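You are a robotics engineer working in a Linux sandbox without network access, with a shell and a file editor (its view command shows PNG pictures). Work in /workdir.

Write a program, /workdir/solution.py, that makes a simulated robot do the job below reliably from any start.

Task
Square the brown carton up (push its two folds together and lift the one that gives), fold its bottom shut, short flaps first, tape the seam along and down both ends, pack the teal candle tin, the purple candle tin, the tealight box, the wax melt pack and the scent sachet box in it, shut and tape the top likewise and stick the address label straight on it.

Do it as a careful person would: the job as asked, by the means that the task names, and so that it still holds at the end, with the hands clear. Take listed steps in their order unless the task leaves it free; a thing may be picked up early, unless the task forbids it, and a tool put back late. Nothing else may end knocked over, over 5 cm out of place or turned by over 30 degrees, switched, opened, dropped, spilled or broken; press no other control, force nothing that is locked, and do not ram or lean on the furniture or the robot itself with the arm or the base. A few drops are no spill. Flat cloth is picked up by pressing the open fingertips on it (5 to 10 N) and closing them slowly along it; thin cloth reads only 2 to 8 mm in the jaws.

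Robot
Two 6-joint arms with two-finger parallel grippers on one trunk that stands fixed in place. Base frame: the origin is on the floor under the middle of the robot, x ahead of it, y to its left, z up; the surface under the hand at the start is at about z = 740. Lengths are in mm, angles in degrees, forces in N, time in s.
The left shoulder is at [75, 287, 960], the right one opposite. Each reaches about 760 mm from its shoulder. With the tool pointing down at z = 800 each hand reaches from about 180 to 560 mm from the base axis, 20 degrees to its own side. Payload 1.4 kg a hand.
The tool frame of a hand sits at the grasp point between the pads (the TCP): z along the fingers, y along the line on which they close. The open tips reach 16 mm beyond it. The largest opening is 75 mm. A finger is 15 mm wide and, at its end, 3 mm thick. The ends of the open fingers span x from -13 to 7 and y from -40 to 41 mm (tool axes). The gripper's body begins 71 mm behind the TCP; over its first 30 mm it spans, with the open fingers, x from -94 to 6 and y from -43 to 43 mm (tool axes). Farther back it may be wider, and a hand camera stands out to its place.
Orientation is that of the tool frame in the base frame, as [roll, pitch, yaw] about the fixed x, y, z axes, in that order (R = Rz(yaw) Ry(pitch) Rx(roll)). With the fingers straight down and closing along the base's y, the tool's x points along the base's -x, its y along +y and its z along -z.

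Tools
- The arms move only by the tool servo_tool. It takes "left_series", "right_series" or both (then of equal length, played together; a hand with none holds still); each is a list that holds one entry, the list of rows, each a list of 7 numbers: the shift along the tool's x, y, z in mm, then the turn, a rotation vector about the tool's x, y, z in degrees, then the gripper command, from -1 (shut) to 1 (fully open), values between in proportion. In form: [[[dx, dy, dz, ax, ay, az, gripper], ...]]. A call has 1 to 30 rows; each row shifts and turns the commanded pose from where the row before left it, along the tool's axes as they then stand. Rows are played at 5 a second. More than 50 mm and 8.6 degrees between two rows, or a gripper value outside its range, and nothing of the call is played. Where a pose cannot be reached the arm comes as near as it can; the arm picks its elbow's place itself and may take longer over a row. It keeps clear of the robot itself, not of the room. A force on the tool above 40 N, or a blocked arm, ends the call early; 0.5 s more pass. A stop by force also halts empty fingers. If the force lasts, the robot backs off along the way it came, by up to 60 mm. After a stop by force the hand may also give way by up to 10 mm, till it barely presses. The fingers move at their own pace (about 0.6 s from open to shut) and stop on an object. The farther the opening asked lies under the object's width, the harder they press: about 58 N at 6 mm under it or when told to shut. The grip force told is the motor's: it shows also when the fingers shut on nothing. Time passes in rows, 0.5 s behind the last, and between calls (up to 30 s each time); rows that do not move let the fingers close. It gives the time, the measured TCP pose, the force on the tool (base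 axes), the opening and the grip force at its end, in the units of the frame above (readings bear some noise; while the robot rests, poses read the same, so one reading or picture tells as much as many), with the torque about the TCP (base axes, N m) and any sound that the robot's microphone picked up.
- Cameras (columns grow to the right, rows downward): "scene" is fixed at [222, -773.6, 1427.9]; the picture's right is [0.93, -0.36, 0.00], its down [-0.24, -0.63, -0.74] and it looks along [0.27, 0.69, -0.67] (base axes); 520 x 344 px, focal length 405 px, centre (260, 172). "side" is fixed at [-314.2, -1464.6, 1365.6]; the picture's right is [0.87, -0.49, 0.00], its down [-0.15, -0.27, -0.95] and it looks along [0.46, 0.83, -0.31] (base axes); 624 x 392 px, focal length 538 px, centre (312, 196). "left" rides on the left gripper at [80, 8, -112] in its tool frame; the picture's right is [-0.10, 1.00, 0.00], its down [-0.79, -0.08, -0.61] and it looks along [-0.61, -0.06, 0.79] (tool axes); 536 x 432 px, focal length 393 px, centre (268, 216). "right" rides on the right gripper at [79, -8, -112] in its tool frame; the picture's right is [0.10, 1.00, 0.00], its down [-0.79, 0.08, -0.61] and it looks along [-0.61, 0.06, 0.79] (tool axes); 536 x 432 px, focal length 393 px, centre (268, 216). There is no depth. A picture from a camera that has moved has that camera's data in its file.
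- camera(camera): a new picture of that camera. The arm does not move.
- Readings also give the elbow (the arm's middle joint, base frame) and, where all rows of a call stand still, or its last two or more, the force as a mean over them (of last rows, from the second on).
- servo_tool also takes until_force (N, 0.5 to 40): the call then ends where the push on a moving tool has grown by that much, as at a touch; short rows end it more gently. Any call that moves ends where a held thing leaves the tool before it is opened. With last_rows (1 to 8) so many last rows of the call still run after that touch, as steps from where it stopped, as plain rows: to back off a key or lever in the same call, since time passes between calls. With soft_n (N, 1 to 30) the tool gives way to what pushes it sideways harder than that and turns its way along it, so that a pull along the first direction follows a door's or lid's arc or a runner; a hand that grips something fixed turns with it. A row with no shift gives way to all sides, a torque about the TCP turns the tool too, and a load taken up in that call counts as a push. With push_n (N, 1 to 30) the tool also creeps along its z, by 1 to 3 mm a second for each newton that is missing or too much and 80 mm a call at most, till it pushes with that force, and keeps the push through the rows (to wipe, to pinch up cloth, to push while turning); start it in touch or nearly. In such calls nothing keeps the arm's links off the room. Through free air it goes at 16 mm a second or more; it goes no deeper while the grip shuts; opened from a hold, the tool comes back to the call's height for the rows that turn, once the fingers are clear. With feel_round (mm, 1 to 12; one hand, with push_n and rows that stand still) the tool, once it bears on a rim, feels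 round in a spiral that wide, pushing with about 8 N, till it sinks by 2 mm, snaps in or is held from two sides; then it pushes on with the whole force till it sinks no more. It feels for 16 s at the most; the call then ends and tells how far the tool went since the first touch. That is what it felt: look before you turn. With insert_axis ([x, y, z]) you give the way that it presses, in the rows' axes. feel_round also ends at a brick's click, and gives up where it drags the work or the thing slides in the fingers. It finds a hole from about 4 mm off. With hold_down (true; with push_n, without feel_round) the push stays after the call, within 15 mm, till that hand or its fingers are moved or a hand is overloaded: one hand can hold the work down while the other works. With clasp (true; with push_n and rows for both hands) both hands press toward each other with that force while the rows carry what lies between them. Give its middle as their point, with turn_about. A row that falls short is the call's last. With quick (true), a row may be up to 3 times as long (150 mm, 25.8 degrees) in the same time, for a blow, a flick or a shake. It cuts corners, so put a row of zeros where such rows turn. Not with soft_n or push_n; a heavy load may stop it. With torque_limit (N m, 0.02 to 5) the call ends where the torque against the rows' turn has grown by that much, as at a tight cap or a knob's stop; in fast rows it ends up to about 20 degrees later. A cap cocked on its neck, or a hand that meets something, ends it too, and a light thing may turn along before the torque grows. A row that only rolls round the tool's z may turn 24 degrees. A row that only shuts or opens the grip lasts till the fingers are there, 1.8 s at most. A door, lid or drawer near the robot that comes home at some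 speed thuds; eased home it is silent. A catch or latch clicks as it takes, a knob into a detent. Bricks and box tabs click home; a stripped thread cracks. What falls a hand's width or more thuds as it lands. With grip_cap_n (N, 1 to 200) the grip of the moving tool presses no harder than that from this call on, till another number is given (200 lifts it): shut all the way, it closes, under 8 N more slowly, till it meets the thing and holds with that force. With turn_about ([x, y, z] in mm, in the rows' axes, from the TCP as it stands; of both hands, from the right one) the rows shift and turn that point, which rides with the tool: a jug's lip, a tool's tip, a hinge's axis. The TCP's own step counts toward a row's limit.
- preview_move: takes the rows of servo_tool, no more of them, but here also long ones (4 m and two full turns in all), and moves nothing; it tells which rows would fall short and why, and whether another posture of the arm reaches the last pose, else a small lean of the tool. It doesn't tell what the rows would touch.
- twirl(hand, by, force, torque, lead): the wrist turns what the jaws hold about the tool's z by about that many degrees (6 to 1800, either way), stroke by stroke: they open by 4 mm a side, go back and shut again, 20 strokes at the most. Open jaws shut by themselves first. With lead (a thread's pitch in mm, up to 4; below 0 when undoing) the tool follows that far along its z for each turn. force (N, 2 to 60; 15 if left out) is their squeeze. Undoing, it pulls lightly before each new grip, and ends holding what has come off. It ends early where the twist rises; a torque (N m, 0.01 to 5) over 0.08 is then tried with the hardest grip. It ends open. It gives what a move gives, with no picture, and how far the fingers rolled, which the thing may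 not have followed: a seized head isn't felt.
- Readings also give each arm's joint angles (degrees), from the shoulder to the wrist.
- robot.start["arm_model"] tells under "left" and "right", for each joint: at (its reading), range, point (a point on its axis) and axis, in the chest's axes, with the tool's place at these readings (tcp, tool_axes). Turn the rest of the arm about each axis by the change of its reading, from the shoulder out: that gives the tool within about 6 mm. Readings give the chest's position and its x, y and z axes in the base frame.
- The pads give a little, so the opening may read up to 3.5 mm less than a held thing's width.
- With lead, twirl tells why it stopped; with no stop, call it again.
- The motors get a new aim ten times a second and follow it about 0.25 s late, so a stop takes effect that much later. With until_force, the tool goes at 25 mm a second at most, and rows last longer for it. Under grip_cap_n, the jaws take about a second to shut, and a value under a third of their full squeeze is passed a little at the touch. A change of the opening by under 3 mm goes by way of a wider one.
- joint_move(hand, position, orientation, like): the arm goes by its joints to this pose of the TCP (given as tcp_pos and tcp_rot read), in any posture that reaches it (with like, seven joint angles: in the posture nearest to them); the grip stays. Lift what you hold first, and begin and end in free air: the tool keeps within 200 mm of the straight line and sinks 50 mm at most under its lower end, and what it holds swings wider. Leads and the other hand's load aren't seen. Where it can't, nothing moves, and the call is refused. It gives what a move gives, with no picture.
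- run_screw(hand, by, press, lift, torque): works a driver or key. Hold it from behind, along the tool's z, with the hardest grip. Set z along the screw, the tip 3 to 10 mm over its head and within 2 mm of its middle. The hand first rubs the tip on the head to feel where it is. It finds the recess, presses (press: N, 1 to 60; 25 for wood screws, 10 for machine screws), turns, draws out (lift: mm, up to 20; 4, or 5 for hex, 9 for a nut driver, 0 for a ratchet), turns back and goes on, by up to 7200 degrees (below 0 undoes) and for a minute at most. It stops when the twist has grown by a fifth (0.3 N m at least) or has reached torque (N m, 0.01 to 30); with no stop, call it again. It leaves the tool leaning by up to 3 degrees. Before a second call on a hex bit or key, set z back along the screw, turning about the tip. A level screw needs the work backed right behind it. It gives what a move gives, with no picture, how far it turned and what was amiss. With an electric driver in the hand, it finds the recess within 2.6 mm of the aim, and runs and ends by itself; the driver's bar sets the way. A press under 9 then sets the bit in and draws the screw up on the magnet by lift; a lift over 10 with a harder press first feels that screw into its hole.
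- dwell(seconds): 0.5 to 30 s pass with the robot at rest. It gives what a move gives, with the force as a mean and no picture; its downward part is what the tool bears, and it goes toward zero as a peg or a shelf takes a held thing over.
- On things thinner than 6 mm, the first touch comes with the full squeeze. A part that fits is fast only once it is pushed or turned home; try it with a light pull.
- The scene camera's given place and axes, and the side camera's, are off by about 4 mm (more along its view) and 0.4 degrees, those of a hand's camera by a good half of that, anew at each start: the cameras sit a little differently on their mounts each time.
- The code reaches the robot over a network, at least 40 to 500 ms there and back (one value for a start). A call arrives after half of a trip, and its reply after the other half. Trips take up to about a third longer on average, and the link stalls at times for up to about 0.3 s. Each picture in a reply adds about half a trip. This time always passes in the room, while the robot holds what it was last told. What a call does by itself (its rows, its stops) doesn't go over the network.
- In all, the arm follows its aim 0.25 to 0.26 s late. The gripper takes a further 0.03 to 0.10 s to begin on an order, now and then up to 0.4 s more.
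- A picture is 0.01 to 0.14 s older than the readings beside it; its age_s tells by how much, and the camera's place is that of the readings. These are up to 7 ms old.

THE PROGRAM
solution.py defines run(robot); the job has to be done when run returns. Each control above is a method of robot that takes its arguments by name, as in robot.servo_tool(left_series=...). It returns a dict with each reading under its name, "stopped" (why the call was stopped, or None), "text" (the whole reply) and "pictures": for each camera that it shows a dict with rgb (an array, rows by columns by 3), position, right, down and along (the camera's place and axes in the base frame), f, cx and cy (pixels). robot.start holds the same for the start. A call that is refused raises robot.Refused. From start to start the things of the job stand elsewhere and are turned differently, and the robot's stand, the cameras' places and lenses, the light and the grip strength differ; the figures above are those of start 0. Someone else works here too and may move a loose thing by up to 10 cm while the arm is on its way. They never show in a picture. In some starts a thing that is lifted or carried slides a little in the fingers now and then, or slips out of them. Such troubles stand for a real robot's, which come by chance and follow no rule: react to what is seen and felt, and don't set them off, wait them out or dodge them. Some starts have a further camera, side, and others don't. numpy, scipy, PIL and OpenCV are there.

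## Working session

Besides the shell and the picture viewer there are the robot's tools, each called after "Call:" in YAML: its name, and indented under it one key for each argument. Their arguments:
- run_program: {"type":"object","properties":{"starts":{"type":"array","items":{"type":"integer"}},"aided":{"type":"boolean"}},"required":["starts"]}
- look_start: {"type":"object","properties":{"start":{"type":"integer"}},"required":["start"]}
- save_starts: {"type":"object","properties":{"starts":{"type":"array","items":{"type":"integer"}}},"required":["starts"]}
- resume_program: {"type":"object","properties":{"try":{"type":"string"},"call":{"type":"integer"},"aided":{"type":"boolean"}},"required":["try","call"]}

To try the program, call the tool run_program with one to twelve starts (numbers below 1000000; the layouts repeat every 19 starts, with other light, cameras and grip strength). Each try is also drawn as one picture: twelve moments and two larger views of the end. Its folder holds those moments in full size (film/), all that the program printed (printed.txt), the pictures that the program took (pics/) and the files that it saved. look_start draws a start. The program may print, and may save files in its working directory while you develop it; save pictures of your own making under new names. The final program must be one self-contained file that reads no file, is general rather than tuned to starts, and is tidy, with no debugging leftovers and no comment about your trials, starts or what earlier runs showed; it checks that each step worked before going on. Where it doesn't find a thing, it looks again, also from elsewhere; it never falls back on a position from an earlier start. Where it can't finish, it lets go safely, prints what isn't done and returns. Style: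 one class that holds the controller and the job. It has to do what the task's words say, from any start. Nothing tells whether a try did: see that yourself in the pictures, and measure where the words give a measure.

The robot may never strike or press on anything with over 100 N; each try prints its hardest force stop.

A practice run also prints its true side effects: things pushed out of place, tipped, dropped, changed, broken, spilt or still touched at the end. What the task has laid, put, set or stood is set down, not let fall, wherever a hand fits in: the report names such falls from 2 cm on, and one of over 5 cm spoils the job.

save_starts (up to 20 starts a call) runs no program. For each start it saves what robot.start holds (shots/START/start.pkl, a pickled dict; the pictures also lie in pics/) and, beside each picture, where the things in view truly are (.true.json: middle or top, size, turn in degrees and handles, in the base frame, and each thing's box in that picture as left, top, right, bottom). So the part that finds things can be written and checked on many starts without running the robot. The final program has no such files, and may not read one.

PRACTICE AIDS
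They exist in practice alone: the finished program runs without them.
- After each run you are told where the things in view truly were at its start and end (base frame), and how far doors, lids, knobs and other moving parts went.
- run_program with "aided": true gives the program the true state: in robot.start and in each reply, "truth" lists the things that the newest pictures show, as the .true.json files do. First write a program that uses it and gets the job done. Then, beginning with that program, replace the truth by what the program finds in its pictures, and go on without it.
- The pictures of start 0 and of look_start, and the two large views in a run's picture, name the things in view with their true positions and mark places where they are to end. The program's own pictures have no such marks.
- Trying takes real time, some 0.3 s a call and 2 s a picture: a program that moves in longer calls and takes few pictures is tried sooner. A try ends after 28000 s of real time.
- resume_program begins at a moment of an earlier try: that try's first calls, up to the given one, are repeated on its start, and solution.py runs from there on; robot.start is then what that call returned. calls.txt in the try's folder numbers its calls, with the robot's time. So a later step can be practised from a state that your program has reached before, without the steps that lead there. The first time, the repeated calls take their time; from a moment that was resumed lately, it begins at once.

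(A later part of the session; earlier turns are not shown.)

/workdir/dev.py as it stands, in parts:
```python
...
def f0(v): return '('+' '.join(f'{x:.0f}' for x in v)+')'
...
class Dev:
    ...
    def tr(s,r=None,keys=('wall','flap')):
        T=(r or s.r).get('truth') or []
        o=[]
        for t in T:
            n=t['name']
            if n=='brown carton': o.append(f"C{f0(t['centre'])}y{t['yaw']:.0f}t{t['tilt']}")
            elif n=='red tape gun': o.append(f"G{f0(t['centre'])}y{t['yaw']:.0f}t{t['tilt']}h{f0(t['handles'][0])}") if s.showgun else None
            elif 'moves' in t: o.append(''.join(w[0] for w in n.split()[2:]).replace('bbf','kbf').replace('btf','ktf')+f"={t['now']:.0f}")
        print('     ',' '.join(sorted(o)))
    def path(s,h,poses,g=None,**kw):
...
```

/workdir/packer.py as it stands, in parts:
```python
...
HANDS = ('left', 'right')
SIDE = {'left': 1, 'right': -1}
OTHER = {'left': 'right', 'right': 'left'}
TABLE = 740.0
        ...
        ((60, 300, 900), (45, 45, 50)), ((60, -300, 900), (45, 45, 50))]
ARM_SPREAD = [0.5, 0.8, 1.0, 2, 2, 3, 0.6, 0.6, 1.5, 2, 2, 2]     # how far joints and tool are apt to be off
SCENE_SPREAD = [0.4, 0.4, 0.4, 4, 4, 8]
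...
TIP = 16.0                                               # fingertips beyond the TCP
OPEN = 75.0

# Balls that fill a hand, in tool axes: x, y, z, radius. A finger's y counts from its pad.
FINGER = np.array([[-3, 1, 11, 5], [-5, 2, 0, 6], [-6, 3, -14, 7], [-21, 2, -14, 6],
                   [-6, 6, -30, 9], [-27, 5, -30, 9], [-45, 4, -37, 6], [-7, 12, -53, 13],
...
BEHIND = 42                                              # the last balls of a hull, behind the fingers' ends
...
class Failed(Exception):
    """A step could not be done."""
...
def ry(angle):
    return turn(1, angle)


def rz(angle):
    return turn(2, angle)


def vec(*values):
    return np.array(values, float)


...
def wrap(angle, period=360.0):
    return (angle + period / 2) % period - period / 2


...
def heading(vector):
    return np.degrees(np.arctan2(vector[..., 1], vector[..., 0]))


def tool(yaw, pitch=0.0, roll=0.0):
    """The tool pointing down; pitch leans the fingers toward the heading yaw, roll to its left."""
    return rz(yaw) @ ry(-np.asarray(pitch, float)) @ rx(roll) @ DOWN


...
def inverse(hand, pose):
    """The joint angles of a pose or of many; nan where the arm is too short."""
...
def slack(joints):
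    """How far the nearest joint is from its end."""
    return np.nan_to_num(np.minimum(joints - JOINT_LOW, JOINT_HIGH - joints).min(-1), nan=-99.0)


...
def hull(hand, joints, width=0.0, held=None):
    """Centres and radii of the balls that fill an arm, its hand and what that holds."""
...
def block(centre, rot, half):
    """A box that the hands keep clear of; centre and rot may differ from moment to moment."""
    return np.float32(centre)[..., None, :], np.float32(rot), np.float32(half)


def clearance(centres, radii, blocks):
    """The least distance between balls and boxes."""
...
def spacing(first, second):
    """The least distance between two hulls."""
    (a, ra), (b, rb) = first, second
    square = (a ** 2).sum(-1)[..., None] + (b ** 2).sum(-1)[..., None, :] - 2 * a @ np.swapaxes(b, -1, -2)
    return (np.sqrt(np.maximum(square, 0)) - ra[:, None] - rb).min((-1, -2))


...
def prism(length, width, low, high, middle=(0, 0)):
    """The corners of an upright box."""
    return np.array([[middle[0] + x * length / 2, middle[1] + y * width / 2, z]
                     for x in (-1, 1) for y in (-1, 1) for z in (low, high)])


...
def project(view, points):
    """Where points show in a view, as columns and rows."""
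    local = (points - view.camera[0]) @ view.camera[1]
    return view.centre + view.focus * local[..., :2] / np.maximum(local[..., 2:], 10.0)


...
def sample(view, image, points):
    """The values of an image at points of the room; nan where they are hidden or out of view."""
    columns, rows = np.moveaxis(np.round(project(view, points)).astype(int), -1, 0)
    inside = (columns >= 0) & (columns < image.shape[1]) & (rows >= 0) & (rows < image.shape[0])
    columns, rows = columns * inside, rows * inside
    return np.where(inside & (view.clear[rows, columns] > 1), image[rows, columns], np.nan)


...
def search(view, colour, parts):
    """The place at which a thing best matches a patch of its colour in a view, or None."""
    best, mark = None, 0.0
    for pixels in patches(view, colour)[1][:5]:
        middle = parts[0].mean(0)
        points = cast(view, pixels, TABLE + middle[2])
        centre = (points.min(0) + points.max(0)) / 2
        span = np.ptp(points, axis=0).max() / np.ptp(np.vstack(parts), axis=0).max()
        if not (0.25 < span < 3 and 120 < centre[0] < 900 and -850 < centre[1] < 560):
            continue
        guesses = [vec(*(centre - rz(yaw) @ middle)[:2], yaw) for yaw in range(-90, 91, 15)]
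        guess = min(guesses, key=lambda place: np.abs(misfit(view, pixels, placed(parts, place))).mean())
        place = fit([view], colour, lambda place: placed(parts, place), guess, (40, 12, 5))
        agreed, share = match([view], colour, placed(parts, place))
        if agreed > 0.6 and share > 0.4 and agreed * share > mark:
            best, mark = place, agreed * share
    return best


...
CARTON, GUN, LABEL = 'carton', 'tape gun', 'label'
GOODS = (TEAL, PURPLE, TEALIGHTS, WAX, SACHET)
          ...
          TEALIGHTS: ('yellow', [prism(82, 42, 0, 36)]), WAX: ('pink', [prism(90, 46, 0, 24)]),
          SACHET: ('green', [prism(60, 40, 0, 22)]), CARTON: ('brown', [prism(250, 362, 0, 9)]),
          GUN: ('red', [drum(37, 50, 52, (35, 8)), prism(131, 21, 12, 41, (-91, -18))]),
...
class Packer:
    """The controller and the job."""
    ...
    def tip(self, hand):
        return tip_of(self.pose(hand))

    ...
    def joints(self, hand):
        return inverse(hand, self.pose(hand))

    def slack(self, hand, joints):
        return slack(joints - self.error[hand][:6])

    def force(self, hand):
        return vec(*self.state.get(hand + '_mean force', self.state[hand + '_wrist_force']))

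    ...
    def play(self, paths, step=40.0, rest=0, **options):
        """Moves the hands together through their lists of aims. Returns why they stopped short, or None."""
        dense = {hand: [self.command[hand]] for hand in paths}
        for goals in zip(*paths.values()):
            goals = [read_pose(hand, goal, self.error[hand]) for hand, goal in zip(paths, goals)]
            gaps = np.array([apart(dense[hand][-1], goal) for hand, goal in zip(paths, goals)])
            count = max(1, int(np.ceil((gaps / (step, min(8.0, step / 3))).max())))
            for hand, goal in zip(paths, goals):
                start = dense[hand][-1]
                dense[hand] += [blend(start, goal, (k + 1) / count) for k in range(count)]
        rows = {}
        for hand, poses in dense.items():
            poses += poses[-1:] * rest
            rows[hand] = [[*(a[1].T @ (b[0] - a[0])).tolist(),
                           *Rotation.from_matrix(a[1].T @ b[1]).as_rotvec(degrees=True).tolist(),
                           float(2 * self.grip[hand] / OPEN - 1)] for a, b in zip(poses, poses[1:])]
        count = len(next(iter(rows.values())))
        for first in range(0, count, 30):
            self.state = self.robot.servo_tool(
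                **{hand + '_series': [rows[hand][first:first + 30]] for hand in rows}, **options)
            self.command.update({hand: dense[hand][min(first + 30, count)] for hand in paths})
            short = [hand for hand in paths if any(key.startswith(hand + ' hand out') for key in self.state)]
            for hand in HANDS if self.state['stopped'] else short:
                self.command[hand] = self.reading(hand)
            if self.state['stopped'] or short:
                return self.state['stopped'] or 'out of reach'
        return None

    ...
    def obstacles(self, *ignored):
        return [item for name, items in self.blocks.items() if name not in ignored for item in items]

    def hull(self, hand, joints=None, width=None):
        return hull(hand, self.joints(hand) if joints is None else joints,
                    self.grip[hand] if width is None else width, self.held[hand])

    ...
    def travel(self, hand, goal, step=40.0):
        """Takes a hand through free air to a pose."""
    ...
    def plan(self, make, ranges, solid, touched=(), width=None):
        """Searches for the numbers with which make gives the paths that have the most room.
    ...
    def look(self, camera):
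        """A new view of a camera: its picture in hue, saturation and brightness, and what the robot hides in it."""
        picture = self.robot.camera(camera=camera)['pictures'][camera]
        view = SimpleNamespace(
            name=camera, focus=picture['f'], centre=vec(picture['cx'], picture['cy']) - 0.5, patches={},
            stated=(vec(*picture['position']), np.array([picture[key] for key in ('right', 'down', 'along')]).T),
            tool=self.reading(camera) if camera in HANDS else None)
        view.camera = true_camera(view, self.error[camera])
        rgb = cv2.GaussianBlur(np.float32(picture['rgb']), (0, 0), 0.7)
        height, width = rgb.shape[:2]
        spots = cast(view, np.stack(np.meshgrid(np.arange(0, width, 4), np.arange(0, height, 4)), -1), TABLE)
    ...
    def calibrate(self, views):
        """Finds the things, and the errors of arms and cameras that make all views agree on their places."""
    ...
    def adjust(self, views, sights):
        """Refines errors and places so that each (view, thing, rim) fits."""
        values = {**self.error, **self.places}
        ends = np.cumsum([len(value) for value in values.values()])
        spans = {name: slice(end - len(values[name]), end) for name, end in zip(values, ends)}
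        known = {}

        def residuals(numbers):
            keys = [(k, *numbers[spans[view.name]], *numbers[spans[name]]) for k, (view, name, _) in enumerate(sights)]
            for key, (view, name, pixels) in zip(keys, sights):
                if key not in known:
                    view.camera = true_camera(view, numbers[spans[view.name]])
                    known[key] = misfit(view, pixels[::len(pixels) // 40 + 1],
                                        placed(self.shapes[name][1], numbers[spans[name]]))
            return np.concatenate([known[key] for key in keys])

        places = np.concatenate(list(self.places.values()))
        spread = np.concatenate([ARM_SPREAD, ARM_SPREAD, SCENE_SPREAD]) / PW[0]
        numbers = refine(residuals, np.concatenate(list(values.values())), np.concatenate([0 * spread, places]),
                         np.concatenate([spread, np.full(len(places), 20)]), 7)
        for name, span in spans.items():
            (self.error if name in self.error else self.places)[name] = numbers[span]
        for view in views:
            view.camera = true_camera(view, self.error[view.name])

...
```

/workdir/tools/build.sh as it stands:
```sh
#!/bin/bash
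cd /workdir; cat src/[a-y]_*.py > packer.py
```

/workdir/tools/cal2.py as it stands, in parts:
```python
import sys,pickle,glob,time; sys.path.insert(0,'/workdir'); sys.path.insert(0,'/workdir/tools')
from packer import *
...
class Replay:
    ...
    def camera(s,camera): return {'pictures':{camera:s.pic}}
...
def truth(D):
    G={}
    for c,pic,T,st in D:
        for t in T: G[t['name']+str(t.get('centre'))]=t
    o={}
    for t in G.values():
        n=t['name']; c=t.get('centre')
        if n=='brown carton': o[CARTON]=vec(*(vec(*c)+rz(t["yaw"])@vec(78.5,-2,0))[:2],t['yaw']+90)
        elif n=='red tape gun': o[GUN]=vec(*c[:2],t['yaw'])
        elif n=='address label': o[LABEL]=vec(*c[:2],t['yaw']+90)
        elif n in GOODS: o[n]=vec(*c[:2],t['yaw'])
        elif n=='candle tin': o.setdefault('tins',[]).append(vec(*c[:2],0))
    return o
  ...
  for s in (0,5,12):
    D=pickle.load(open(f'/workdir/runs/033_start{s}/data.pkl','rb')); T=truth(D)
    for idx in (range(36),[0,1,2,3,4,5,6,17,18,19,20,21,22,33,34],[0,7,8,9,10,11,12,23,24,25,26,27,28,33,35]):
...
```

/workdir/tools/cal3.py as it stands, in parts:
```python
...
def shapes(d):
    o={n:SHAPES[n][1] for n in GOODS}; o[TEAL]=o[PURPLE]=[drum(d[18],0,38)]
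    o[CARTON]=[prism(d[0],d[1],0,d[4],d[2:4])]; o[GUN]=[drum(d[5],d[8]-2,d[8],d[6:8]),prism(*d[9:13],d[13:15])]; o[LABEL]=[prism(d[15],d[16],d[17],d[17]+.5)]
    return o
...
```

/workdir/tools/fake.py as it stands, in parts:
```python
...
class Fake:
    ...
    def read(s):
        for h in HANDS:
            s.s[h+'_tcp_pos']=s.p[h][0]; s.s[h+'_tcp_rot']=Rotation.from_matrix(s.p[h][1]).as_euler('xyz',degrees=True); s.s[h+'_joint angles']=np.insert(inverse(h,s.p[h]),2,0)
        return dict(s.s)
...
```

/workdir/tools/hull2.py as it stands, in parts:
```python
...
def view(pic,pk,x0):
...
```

```bash
cd /workdir && sed -i '/^PW=/d' src/a_sight.py && sed -i 's#SCENE_SPREAD\]) / PW\[0\]#SCENE_SPREAD]) / 10#' src/c_survey.py && sed -i 's/ARM_SPREAD = \[0.5, 0.8/ARM_SPREAD = [0.4, 0.8/' src/a_head.py && cat >> src/c_survey.py <<'E'

    def peek(self, hand, target, distance=380, stance=(0, 15, 0), **options):
        """Takes a hand to where its camera sees a point, and looks. The stance's yaw counts from the arm's heading."""
        toward = heading(target - vec(60, 300 * SIDE[hand], 0))

        def make(yaw, pitch, roll, away):
            rot = tool(toward + yaw, pitch, roll)
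            return {hand: (target - rot @ CAMERA - away[..., None] * (rot @ SIGHT), rot)}

        ranges = [(value - span, value, value + span) for value, span in zip((*stance, distance), (50, 35, 35, 130))]
        paths, mark, _ = self.plan(make, ranges, self.obstacles())
        if mark > 0.4:
            self.travel(hand, paths[hand][0])
        return self.look(hand)

    def park(self, hand):
        self.travel(hand, (vec(190, 540 * SIDE[hand], 980), tool(55 * SIDE[hand])))

    def note(self, name, place):
        """Takes note of where a thing lies."""
        self.places[name] = place = np.array(place, float)
        rot = rz(place[2])
        self.blocks[name] = [block(rot @ (part.min(0) + part.max(0)) / 2 + vec(*place[:2], TABLE), rot,
                                   np.ptp(part, axis=0) / 2) for part in BULK.get(name, self.shapes[name][1])]

    def find_furniture(self, views):
        """Finds the poster's foot and the table's front and left edges, as steps in brightness."""
        def step(points, normals):
            near, far = (np.array([sample(view, view.hsv[..., 2], points + side * normals) for view in views])
                         for side in (1, -1))
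            seen = np.isfinite(near + far)
            rise = np.where(seen, np.clip((near - far) / (near + far + 0.1), -0.12, 0.12), 0)
            return rise.sum((0, -1)) / (seen.sum((0, -1)) + 20)

        x, y, yaw = np.meshgrid(np.arange(540, 880, 7), np.arange(-450, -60, 20), np.arange(-15, 16, 3))
        rots = rz(yaw.reshape(-1, 1))
        feet = np.stack([x.ravel(), y.ravel(), np.full(x.size, TABLE)], -1)
        best = step(feet[:, None] + np.linspace(-210, 210, 22)[:, None] * rots[..., 1], 9 * rots[..., 0]).argmax()
        foot, board = feet[best], rots[best, 0] @ ry(18)
        self.blocks['poster'] = [block(foot + board @ vec(75, 0, 130), board, (80, 230, 190))]
        self.blocks['wall'] = [block(foot + vec(170, 0, 0), np.eye(3), (50, 1200, 600))]
        spots = np.array([self.places[name][:2] for name in GOODS if name in self.places] + [(400, 100)])
        xs, ys = np.arange(120, spots[:, 0].min() - 20, 4), np.arange(spots[:, 1].max() + 25, 700, 4)
        lines = np.stack(np.meshgrid(xs, np.linspace(-650, 300, 60), TABLE, indexing='ij'), -1)[:, :, 0]
        steps = step(lines, vec(5, 0, 0))
        self.front = xs[steps > 0.6 * steps.max()].max() if steps.max() > 0 else xs[-1]
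        lines = np.stack(np.meshgrid(self.front + np.linspace(20, 500, 40), ys, TABLE), -1)[:, :, 0]
        steps = np.abs(step(lines, vec(0, -5, 0)))
        self.left_edge = ys[steps >= 0.6 * steps.max()].min()

    def survey(self):
        """Finds all things and calibrates arms and cameras on them."""
        self.blocks['unknown'] = [block((500, 0, TABLE), np.eye(3), (400, 900, 85)),
                                  block((800, -200, TABLE), np.eye(3), (220, 600, 340))]
        for hand in HANDS:
            self.park(hand)
        views = [self.look('scene')]
        seen = {name: search(views[0], *shape) for name, shape in self.shapes.items()}
        goods = np.median([seen[name] for name in GOODS if seen[name] is not None] + [vec(440, 120, 0)], 0)
        goods, right = vec(*goods[:2], TABLE), vec(470, -520, TABLE)
        middle = vec(420, -230, TABLE) if seen[CARTON] is None else vec(*seen[CARTON][:2], TABLE)
        between = (goods + middle) / 2
        for hand, looks in (('left', ((goods, (0, 10, 0)), (goods, (75, 0, 0)), (goods, (-70, 5, 0)),
                                      (goods, (20, 20, 35)), (between, (-10, 15, -30)), (between, (30, 30, 0)))),
                            ('right', ((right, (0, 15, 0)), (middle, (-70, 0, 0)), (middle, (10, 10, 30)),
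                                       (between, (70, 5, 0)), (goods, (0, 35, 0)), (between, (-20, 15, -30))))):
            views += [self.peek(hand, target, stance=stance) for target, stance in looks]
            self.park(hand)
        self.calibrate(views)
        for hand, target in LOOKOUTS:
            if len(self.places) < len(self.shapes):
                views.append(self.peek(hand, vec(*target, TABLE)))
                self.park(hand)
                for name in self.shapes.keys() - self.places.keys():
                    place = search(views[-1], *self.shapes[name])
                    if place is not None:
                        self.places[name] = place
        missing = self.shapes.keys() - self.places.keys()
        if missing:
            raise Failed('not found: ' + ', '.join(sorted(missing)))
        self.find_furniture(views)
        del self.blocks['unknown']
        self.places[CARTON][2] = wrap(self.places[CARTON][2] + 90, 180) - 90
        self.places[LABEL][2] = wrap(self.places[LABEL][2], 180)
        for name, place in self.places.items():
            self.note(name, place)
E
python - <<'E'
s=open('/workdir/src/a_sight.py').read()
s=s.replace("prism(250, 362, 0, 9)","prism(362, 250, 0, 9)")
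s+='''# The room that things take up, where that is more than their colour shows
BULK = {GUN: [prism(116, 116, 0, 58, (35, 8)), prism(131, 24, 0, 42, (-91, -18)), prism(110, 70, 0, 54, (112, -32))],
        LABEL: [prism(122, 120, 0, 75, (35, 0)), prism(100, 60, 72, 77)]}
LOOKOUTS = [('left', (330, 300)), ('left', (560, 300)), ('left', (700, 120)), ('right', (640, -80)),
            ('right', (330, -30)), ('right', (560, -620)), ('right', (350, -620)), ('right', (450, -300))]
'''
s=s.replace("for yaw in range(-90, 91, 15)]","for yaw in range(-90, 90, 15)]")
open('/workdir/src/a_sight.py','w').write(s)
s=open('/workdir/src/a_head.py').read()
s=s.replace("""OPEN = 75.0
""","""OPEN = 75.0
CAMERA = np.array([80.0, 0, -112])                       # a hand's camera, in tool axes
SIGHT = np.array([-0.47, 0, 0.88])                       # and the line of sight that is freest of the fingers
""",1)
open('/workdir/src/a_head.py','w').write(s)
s=open('/workdir/src/c_survey.py').read()
s=s.replace("stance=(0, 15, 0), **options):","stance=(0, 15, 0)):")
open('/workdir/src/c_survey.py','w').write(s)
E
sed -i 's/vec(78.5,-2,0))\[:2\],t\[.yaw.\]+90)/vec(78.5,-2,0))[:2],t["yaw"])/' tools/cal2.py; tools/build.sh
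cat > aid.py <<'E'
"development wrapper: truth, logging, saved state"
import sys,os,builtins,pickle,traceback,time
sys.path.insert(0,'/workdir')
from packer import *
import packer,dev
from dev import f0,f1,ypr
np.set_printoptions(precision=1,suppress=True,linewidth=170)
print=dev.print
def draw(v,sets,colour=(0,255,0)):
    im=v.rgb[:,:,::-1].copy(); im[v.clear==0]//=2
    for parts in sets:
        for part in parts:
            if ((part-v.camera[0])@v.camera[1])[:,2].min()>10: cv2.polylines(im,[cv2.convexHull(np.int32(np.round(project(v,part)*16)))],True,colour,1,cv2.LINE_AA,4)
    return im[::-1,::-1].copy() if v.name in HANDS else im
class Aid(Packer):
    def __init__(s,robot):
        s.T={}; s.calls=0; s.views=[]; s.last=[]
        class R:
            start=robot.start; Refused=robot.Refused
            def __getattr__(_,k):
                def f(**kw):
                    r=getattr(robot,k)(**kw); s.calls+=1; s.keep(r)
                    if k=='camera': s.pic=r['pictures'][kw['camera']]
                    if r.get('stopped'): print('  STOP',s.calls,r['stopped'])
                    for kk,v in r.items():
                        if 'out of reach' in kk: print('  !!',s.calls,kk[:5],v)
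                        if 'heard' in kk and 'rip' not in v: print('  sound',s.calls,v)
                    return r
                return f
        super().__init__(R()); s.keep(robot.start)
    def keep(s,r):
        if r.get('truth'):
            s.last=r['truth']
            for t in r['truth']: s.T[t['name']]=t
    def cam(s,c):
        try: return s.robot.camera(camera=c)
        except s.robot.Refused: pass
    def look(s,c):
        v=super().look(c); v.rgb=s.pic['rgb']; v.call=s.calls; s.views.append(v); return v
    def dump(s,tag):
        "pickles the views taken since the last dump"
        for v in s.views: v.patches={}
        pickle.dump((s.views,s.fields()),open(f'{tag}.views','wb')); s.views=[]
    def fields(s): return {k:v for k,v in s.__dict__.items() if k not in('robot','views','pic')}
    def save(s,tag):
        pickle.dump(s.fields(),open(f'{tag}.state','wb')); print('#####',tag,'call',s.calls,'t',s.state['time_s'])
    def load(s,path): s.__dict__.update(pickle.load(open('/workdir/runs/'+path+'.state','rb')))
    def tr(s):
        o=[]
        for t in s.last:
            n=t['name']
            if n=='brown carton': o.append(f"C{f0(t['centre'])}y{t['yaw']:.0f}t{t['tilt']}")
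            elif 'moves' in t and 'carton' in n and abs(t['now'])>3: o.append(''.join(w[0] for w in n.replace('back','k').split()[2:])+f"={t['now']:.0f}")
        return ' '.join(sorted(o))
    def log(s,tag,*a):
        print(s.calls,tag,*a,'L',f0(s.tip('left')),f0(s.force('left')),'R',f0(s.tip('right')),f0(s.force('right')),s.tr())
def main(f):
    def run(robot):
        try: f(robot)
        except Exception: print(traceback.format_exc()); builtins.print('EXC')
    return run
def why(p,hand,path,solid,touched=(),width=0,other=None):
    q=inverse(hand,(np.array([x[0] for x in path]),np.array([x[1] for x in path]))); c,r=p.hull(hand,q,width)
    o=[f'{hand} slack {slack(q).min():.0f}@{slack(q).argmin()} q{q[slack(q).argmin()].round()}']
    names={id(b):n for n,B in p.blocks.items() for b in B}
    for nm,B,k0 in (('solid',solid,0),('touched',touched,len(r)-BEHIND)):
        if not len(B) or np.isnan(q).any(): continue
        D=np.array([[clearance(c[:,k:k+1],r[k:k+1],[b]) for k in range(k0,len(r))] for b in B]); i=np.unravel_index(D.argmin(),D.shape)
        o.append(f'{nm} {D.min():.0f} {names.get(id(B[i[0]]),i[0])} ball {i[1]+k0-len(r)} moment {i[2]}')
    q2=p.joints(OTHER[hand])[None] if other is None else inverse(OTHER[hand],(np.array([x[0] for x in other]),np.array([x[1] for x in other])))
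    g=spacing((c,r),p.hull(OTHER[hand],q2,None if other is None else width)); o.append(f'gap {g.min():.0f}@{g.argmin()}')
    return '; '.join(o)
def _plan(s,make,ranges,solid,touched=(),width=None,*a,**k):
    t=time.process_time(); paths,mark,x=Packer.plan(s,make,ranges,solid,touched,width,*a,**k); who=sys._getframe(1).f_code.co_name
    if who!='peek' or mark<0.6: print(s.calls,'plan',who,f'{mark:.2f}',x.round(),f'{time.process_time()-t:.1f}s')
    if mark<0.5:
        for h in paths: print('    why',why(s,h,paths[h],solid,touched,width,paths.get(OTHER[h])))
    return paths,mark,x
Aid.plan=_plan
E
cat > solution.py <<'E'
import sys; sys.path.insert(0,'/workdir')
from aid import *
@main
def run(robot):
    p=Aid(robot)
    try: p.survey()
    finally: p.dump('survey')
    p.save('survey'); print(p.front,p.left_edge,p.blocks['poster'][0][0],p.error)
E
```

```text
(no output)
```

Call:
run_program:
  starts: [3,7,8,14]
  aided: true

```text
start 3: the program ran to its end; ended at 73 s after 33 calls; force stops 0; side effects: none; picture: runs/034_start3/film.png
truly, at the start (base frame, mm): brown carton middle [335.0, -197.0, 742.0], turned -103.0 degrees; candle tin middle [203.0, 81.0, 759.0], turned -15.0 degrees; brown carton inside top [292.0, -186.0, 818.0], turned -103.0 degrees; candle tin middle [323.0, 153.0, 759.0], turned 108.0 degrees; tealight box middle [321.0, 30.0, 758.0], turned 119.0 degrees; wax melt pack middle [260.0, 268.0, 752.0], turned -99.0 degrees; scent sachet box middle [470.0, 159.0, 751.0], turned -96.0 degrees; address label middle [408.0, 43.0, 815.0], turned -88.0 degrees; brown carton left bottom flap middle [260.0, -148.0, 748.0], turned to 0.0 degrees (shut 90.0, open 0.0); brown carton left wall middle [342.0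, -167.0, 748.0], turned to 2.0 degrees (shut 90.0, open 0.0); brown carton front bottom flap middle [249.0, -176.0, 742.0], turned to 0.0 degrees (shut 90.0, open 0.0); brown carton left top flap middle [425.0, -187.0, 748.0], turned to 0.0 degrees (shut 90.0, open 0.0); brown carton front top flap middle [422.0, -217.0, 742.0], turned to 0.0 degrees (shut 90.0, open 0.0); brown carton back bottom flap middle [214.0, -322.0, 751.0], turned to 0.0 degrees (shut 90.0, open 0.0); brown carton back wall middle [301.0, -342.0, 751.0], turned to 178.0 degrees (shut 90.0, open 0.0); label feeder middle [441.0, 44.0, 777.0], turned -88.0 degrees
truly, at the end (base frame, mm): brown carton middle [335.0, -197.0, 742.0], turned -103.0 degrees; candle tin middle [203.0, 81.0, 759.0], turned -15.0 degrees; brown carton inside top [292.0, -186.0, 818.0], turned -103.0 degrees; candle tin middle [323.0, 153.0, 759.0], turned 108.0 degrees; tealight box middle [321.0, 30.0, 758.0], turned 119.0 degrees; wax melt pack middle [260.0, 268.0, 752.0], turned -99.0 degrees; scent sachet box middle [470.0, 159.0, 751.0], turned -96.0 degrees; address label middle [408.0, 43.0, 815.0], turned -88.0 degrees; red tape gun middle [378.0, -592.0, 769.0], turned 14.0 degrees; brown carton right bottom flap middle [211.0, -352.0, 744.0], turned to -0.0 degrees (shut 90.0, open 0.0); brown carton right wall middle [294.0, -372.0, 744.0], turned to 2.0 degrees (shut 90.0, open 0.0); brown carton back bottom flap middle [214.0, -322.0, 751.0], turned to 0.0 degrees (shut 90.0, open 0.0); brown carton back wall middle [301.0, -342.0, 751.0], turned to 178.0 degrees (shut 90.0, open 0.0); brown carton right top flap middle [376.0, -391.0, 744.0], turned to -0.0 degrees (shut 90.0, open 0.0); brown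 carton back top flap middle [387.0, -363.0, 751.0], turned to 0.0 degrees (shut 90.0, open 0.0); label feeder middle [441.0, 44.0, 777.0], turned -88.0 degrees
truly, parts that move: brown carton left bottom flap turns from 90 (shut) to 0 (open) degrees: 0 at the start, 0 to 0 on the way, 0 at the end; brown carton left wall turns from 90 (shut) to 0 (open) degrees: 2 at the start, 2 to 2 on the way, 2 at the end; brown carton front bottom flap turns from 90 (shut) to 0 (open) degrees: 0 at the start, 0 to 0 on the way, 0 at the end; brown carton left top flap turns from 90 (shut) to 0 (open) degrees: 0 at the start, 0 to 0 on the way, 0 at the end; brown carton front top flap turns from 90 (shut) to 0 (open) degrees: 0 at the start, 0 to 0 on the way, 0 at the end; brown carton back bottom flap turns from 90 (shut) to 0 (open) degrees: 0 at the start, 0 to 0 on the way, 0 at the end; brown carton back wall turns from 90 (shut) to 0 (open) degrees: 178 at the start, 178 to 178 on the way, 178 at the end; brown carton right bottom flap turns from 90 (shut) to 0 (open) degrees: -0 at the start, -0 to -0 on the way, -0 at the end
EXC

start 7: the program ran to its end; ended at 63 s after 30 calls; force stops 0; side effects: none; picture: runs/034_start7/film.png
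truly, at the start (base frame, mm): brown carton middle [504.0, -257.0, 742.0], turned -72.0 degrees; candle tin middle [579.0, 43.0, 759.0], turned 100.0 degrees; brown carton inside top [461.0, -271.0, 818.0], turned -72.0 degrees; candle tin middle [469.0, 71.0, 759.0], turned -118.0 degrees; tealight box middle [492.0, -45.0, 758.0], turned -58.0 degrees; wax melt pack middle [751.0, 139.0, 752.0], turned -56.0 degrees; scent sachet box middle [617.0, 195.0, 751.0], turned -44.0 degrees; address label middle [691.0, -37.0, 815.0], turned -66.0 degrees; brown carton left bottom flap middle [413.0, -255.0, 748.0], turned to 0.0 degrees (shut 90.0, open 0.0); brown carton front bottom flap middle [419.0, -285.0, 742.0], turned to 0.0 degrees (shut 90.0, open 0.0); brown carton left wall middle [494.0, -228.0, 748.0], turned to 2.0 degrees (shut 90.0, open 0.0); brown carton back bottom flap middle [466.0, -427.0, 751.0], turned to 0.0 degrees (shut 90.0, open 0.0); brown carton left top flap middle [575.0, -202.0, 748.0], turned to 0.0 degrees (shut 90.0, open 0.0); brown carton right bottom flap middle [479.0, -455.0, 744.0], turned to -0.0 degrees (shut 90.0, open 0.0); brown carton back wall middle [551.0, -399.0, 751.0], turned to 178.0 degrees (shut 90.0, open 0.0); brown carton front top flap middle [588.0, -229.0, 742.0], turned to 0.0 degrees (shut 90.0, open 0.0)
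truly, at the end (base frame, mm): brown carton middle [504.0, -257.0, 742.0], turned -72.0 degrees; candle tin middle [579.0, 43.0, 759.0], turned 100.0 degrees; brown carton inside top [461.0, -271.0, 818.0], turned -72.0 degrees; candle tin middle [469.0, 71.0, 759.0], turned -118.0 degrees; tealight box middle [492.0, -45.0, 758.0], turned -58.0 degrees; wax melt pack middle [751.0, 139.0, 752.0], turned -56.0 degrees; scent sachet box middle [617.0, 195.0, 751.0], turned -44.0 degrees; address label middle [691.0, -37.0, 815.0], turned -66.0 degrees; brown carton back bottom flap middle [466.0, -427.0, 751.0], turned to 0.0 degrees (shut 90.0, open 0.0); brown carton right bottom flap middle [479.0, -455.0, 744.0], turned to -0.0 degrees (shut 90.0, open 0.0); brown carton front bottom flap middle [419.0, -285.0, 742.0], turned to 0.0 degrees (shut 90.0, open 0.0); brown carton left bottom flap middle [413.0, -255.0, 748.0], turned to 0.0 degrees (shut 90.0, open 0.0); red tape gun middle [555.0, -617.0, 769.0], turned 26.0 degrees; brown carton back wall middle [551.0, -399.0, 751.0], turned to 178.0 degrees (shut 90.0, open 0.0)
truly, parts that move: brown carton left bottom flap turns from 90 (shut) to 0 (open) degrees: 0 at the start, 0 to 0 on the way, 0 at the end; brown carton front bottom flap turns from 90 (shut) to 0 (open) degrees: 0 at the start, 0 to 0 on the way, 0 at the end; brown carton left wall turns from 90 (shut) to 0 (open) degrees: 2 at the start, 2 to 2 on the way, 2 at the end; brown carton back bottom flap turns from 90 (shut) to 0 (open) degrees: 0 at the start, 0 to 0 on the way, 0 at the end; brown carton left top flap turns from 90 (shut) to 0 (open) degrees: 0 at the start, 0 to 0 on the way, 0 at the end; brown carton right bottom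 flap turns from 90 (shut) to 0 (open) degrees: -0 at the start, -0 to -0 on the way, -0 at the end; brown carton back wall turns from 90 (shut) to 0 (open) degrees: 178 at the start, 178 to 178 on the way, 178 at the end; brown carton front top flap turns from 90 (shut) to 0 (open) degrees: 0 at the start, 0 to 0 on the way, 0 at the end

start 8: the program ran to its end; ended at 71 s after 34 calls; force stops 0; side effects: none; picture: runs/034_start8/film.png
truly, at the start (base frame, mm): brown carton middle [474.0, -159.0, 742.0], turned -96.0 degrees; candle tin middle [335.0, 19.0, 759.0], turned 11.0 degrees; brown carton inside top [429.0, -154.0, 818.0], turned -96.0 degrees; candle tin middle [444.0, 324.0, 759.0], turned 39.0 degrees; tealight box middle [452.0, 130.0, 758.0], turned -43.0 degrees; wax melt pack middle [630.0, 242.0, 752.0], turned -130.0 degrees; scent sachet box middle [510.0, 219.0, 751.0], turned -8.0 degrees; address label middle [600.0, 90.0, 815.0], turned -116.0 degrees; brown carton left bottom flap middle [392.0, -120.0, 748.0], turned to 0.0 degrees (shut 90.0, open 0.0); brown carton front bottom flap middle [385.0, -149.0, 742.0], turned to 0.0 degrees (shut 90.0, open 0.0); brown carton left wall middle [477.0, -129.0, 748.0], turned to 2.0 degrees (shut 90.0, open 0.0); brown carton back bottom flap middle [369.0, -298.0, 751.0], turned to 0.0 degrees (shut 90.0, open 0.0); brown carton right bottom flap middle [369.0, -329.0, 744.0], turned to -0.0 degrees (shut 90.0, open 0.0); brown carton back wall middle [457.0, -308.0, 751.0], turned to 178.0 degrees (shut 90.0, open 0.0); brown carton left top flap middle [561.0, -138.0, 748.0], turned to 0.0 degrees (shut 90.0, open 0.0); brown carton front top flap middle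 [562.0, -169.0, 742.0], turned to 0.0 degrees (shut 90.0, open 0.0)
truly, at the end (base frame, mm): brown carton middle [474.0, -159.0, 742.0], turned -96.0 degrees; candle tin middle [335.0, 19.0, 759.0], turned 11.0 degrees; brown carton inside top [429.0, -154.0, 818.0], turned -96.0 degrees; candle tin middle [444.0, 324.0, 759.0], turned 39.0 degrees; tealight box middle [452.0, 130.0, 758.0], turned -43.0 degrees; wax melt pack middle [630.0, 242.0, 752.0], turned -130.0 degrees; scent sachet box middle [510.0, 219.0, 751.0], turned -8.0 degrees; address label middle [600.0, 90.0, 815.0], turned -116.0 degrees; brown carton right bottom flap middle [369.0, -329.0, 744.0], turned to -0.0 degrees (shut 90.0, open 0.0); brown carton back bottom flap middle [369.0, -298.0, 751.0], turned to 0.0 degrees (shut 90.0, open 0.0); red tape gun middle [476.0, -504.0, 769.0], turned 24.0 degrees; brown carton right wall middle [454.0, -338.0, 744.0], turned to 2.0 degrees (shut 90.0, open 0.0); brown carton back wall middle [457.0, -308.0, 751.0], turned to 178.0 degrees (shut 90.0, open 0.0)
truly, parts that move: brown carton left bottom flap turns from 90 (shut) to 0 (open) degrees: 0 at the start, 0 to 0 on the way, 0 at the end; brown carton front bottom flap turns from 90 (shut) to 0 (open) degrees: 0 at the start, 0 to 0 on the way, 0 at the end; brown carton left wall turns from 90 (shut) to 0 (open) degrees: 2 at the start, 2 to 2 on the way, 2 at the end; brown carton back bottom flap turns from 90 (shut) to 0 (open) degrees: 0 at the start, 0 to 0 on the way, 0 at the end; brown carton right bottom flap turns from 90 (shut) to 0 (open) degrees: -0 at the start, -0 to -0 on the way, -0 at the end; brown carton back wall turns from 90 (shut) to 0 (open) degrees: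 178 at the start, 178 to 178 on the way, 178 at the end; brown carton left top flap turns from 90 (shut) to 0 (open) degrees: 0 at the start, 0 to 0 on the way, 0 at the end; brown carton front top flap turns from 90 (shut) to 0 (open) degrees: 0 at the start, 0 to 0 on the way, 0 at the end
EXC

start 14: the program ran to its end; ended at 61 s after 30 calls; force stops 0; side effects: none; picture: runs/034_start14/film.png
truly, at the start (base frame, mm): brown carton middle [405.0, -320.0, 742.0], turned -59.0 degrees; candle tin middle [467.0, -19.0, 759.0], turned 65.0 degrees; brown carton inside top [367.0, -343.0, 818.0], turned -59.0 degrees; candle tin middle [298.0, -95.0, 759.0], turned 75.0 degrees; tealight box middle [369.0, 125.0, 758.0], turned 148.0 degrees; wax melt pack middle [336.0, 30.0, 752.0], turned 4.0 degrees; scent sachet box middle [562.0, -214.0, 751.0], turned -70.0 degrees; address label middle [566.0, -66.0, 815.0], turned -80.0 degrees; brown carton left bottom flap middle [317.0, -338.0, 748.0], turned to 0.0 degrees (shut 90.0, open 0.0); brown carton left wall middle [389.0, -294.0, 748.0], turned to 2.0 degrees (shut 90.0, open 0.0); brown carton front bottom flap middle [329.0, -365.0, 742.0], turned to 0.0 degrees (shut 90.0, open 0.0); brown carton left top flap middle [462.0, -250.0, 748.0], turned to 0.0 degrees (shut 90.0, open 0.0); brown carton front top flap middle [481.0, -274.0, 742.0], turned to 0.0 degrees (shut 90.0, open 0.0); brown carton back bottom flap middle [406.0, -494.0, 751.0], turned to 0.0 degrees (shut 90.0, open 0.0); brown carton back wall middle [482.0, -448.0, 751.0], turned to 178.0 degrees (shut 90.0, open 0.0); brown carton right bottom flap middle [425.0, -518.0, 744.0], turned to -0.0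 degrees (shut 90.0, open 0.0)
truly, at the end (base frame, mm): brown carton middle [405.0, -320.0, 742.0], turned -59.0 degrees; candle tin middle [467.0, -19.0, 759.0], turned 65.0 degrees; brown carton inside top [367.0, -343.0, 818.0], turned -59.0 degrees; candle tin middle [298.0, -95.0, 759.0], turned 75.0 degrees; tealight box middle [369.0, 125.0, 758.0], turned 148.0 degrees; wax melt pack middle [336.0, 30.0, 752.0], turned 4.0 degrees; scent sachet box middle [562.0, -214.0, 751.0], turned -70.0 degrees; address label middle [566.0, -66.0, 815.0], turned -80.0 degrees; brown carton back bottom flap middle [406.0, -494.0, 751.0], turned to 0.0 degrees (shut 90.0, open 0.0); brown carton front bottom flap middle [329.0, -365.0, 742.0], turned to 0.0 degrees (shut 90.0, open 0.0); brown carton left bottom flap middle [317.0, -338.0, 748.0], turned to 0.0 degrees (shut 90.0, open 0.0); brown carton right bottom flap middle [425.0, -518.0, 744.0], turned to -0.0 degrees (shut 90.0, open 0.0); brown carton back wall middle [482.0, -448.0, 751.0], turned to 178.0 degrees (shut 90.0, open 0.0); brown carton left wall middle [389.0, -294.0, 748.0], turned to 2.0 degrees (shut 90.0, open 0.0); red tape gun middle [495.0, -622.0, 769.0], turned 11.0 degrees; brown carton back top flap middle [558.0, -402.0, 751.0], turned to 0.0 degrees (shut 90.0, open 0.0)
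truly, parts that move: brown carton left bottom flap turns from 90 (shut) to 0 (open) degrees: 0 at the start, 0 to 0 on the way, 0 at the end; brown carton left wall turns from 90 (shut) to 0 (open) degrees: 2 at the start, 2 to 2 on the way, 2 at the end; brown carton front bottom flap turns from 90 (shut) to 0 (open) degrees: 0 at the start, 0 to 0 on the way, 0 at the end; brown carton left top flap turns from 90 (shut) to 0 (open) degrees: 0 at the start, 0 to 0 on the way, 0 at the end; brown carton front top flap turns from 90 (shut) to 0 (open) degrees: 0 at the start, 0 to 0 on the way, 0 at the end; brown carton back bottom flap turns from 90 (shut) to 0 (open) degrees: 0 at the start, 0 to 0 on the way, 0 at the end; brown carton back wall turns from 90 (shut) to 0 (open) degrees: 178 at the start, 178 to 178 on the way, 178 at the end; brown carton right bottom flap turns from 90 (shut) to 0 (open) degrees: -0 at the start, -0 to -0 on the way, -0 at the end
```

```bash
cd /workdir; ls; ls src tools; wc -l src/*; for s in 3 8; do echo == $s; tail -n 25 runs/034_start$s/log.txt; done
```

```text
__pycache__
aid.py
dev.py
kin.py
packer.py
pics
runs
shots
solution.py
src
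start0
tools
view
src:
__pycache__
a_head.py
a_sight.py
b_motion.py
c_survey.py
d_carton.py

tools:
build.sh
cal.py
cal2.py
cal3.py
cal4.py
col.py
crop.py
fake.py
fitk.py
flipik.py
gunik.py
gunik2.py
hull.py
hull2.py
kin0.py
last.sh
mont.py
pics.py
plans.py
rect.py
tab.py
work.py
      0 src/__pycache__
    254 src/a_head.py
    203 src/a_sight.py
    233 src/b_motion.py
    167 src/c_survey.py
     68 src/d_carton.py
    925 total
== 3
  !! 31 left  row 7 (row 7: the arm would meet the robot's body; short by 10.0 mm and 3.0 degrees)
  !! 32 left  row 1 (row 1: the arm would meet the robot's body; short by 31.0 mm and 8.0 degrees)
  !! 33 left  row 1 (row 1: the arm would meet the robot's body; short by 31.0 mm and 8.0 degrees)
Traceback (most recent call last):
  File "/workdir/aid.py", line 59, in run
    try: f(robot)
         ~^^^^^^^
  File "solution.py", line 6, in run
    try: p.survey()
         ~~~~~~~~^^
  File "/workdir/packer.py", line 843, in survey
    views.append(self.peek(hand, vec(*target, TABLE)))
                 ~~~~~~~~~^^^^^^^^^^^^^^^^^^^^^^^^^^^
  File "/workdir/packer.py", line 784, in peek
    self.travel(hand, paths[hand][0])
    ~~~~~~~~~~~^^^^^^^^^^^^^^^^^^^^^^
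  File "/workdir/packer.py", line 640, in travel
    raise Failed(f'the {hand} hand was stopped on its way')
packer.Failed: the left hand was stopped on its way

== 8
  !! 32 left  row 7 (row 7: the arm would meet the robot's body; short by 12.0 mm and 3.0 degrees)
  !! 33 left  row 1 (row 1: the arm would meet the robot's body; short by 31.0 mm and 8.0 degrees)
  !! 34 left  row 1 (row 1: the arm would meet the robot's body; short by 32.0 mm and 8.0 degrees)
Traceback (most recent call last):
  File "/workdir/aid.py", line 59, in run
    try: f(robot)
         ~^^^^^^^
  File "solution.py", line 6, in run
    try: p.survey()
         ~~~~~~~~^^
  File "/workdir/packer.py", line 843, in survey
    views.append(self.peek(hand, vec(*target, TABLE)))
                 ~~~~~~~~~^^^^^^^^^^^^^^^^^^^^^^^^^^^
  File "/workdir/packer.py", line 784, in peek
    self.travel(hand, paths[hand][0])
    ~~~~~~~~~~~^^^^^^^^^^^^^^^^^^^^^^
  File "/workdir/packer.py", line 640, in travel
    raise Failed(f'the {hand} hand was stopped on its way')
packer.Failed: the left hand was stopped on its way
wc: src/__pycache__: Is a directory
```

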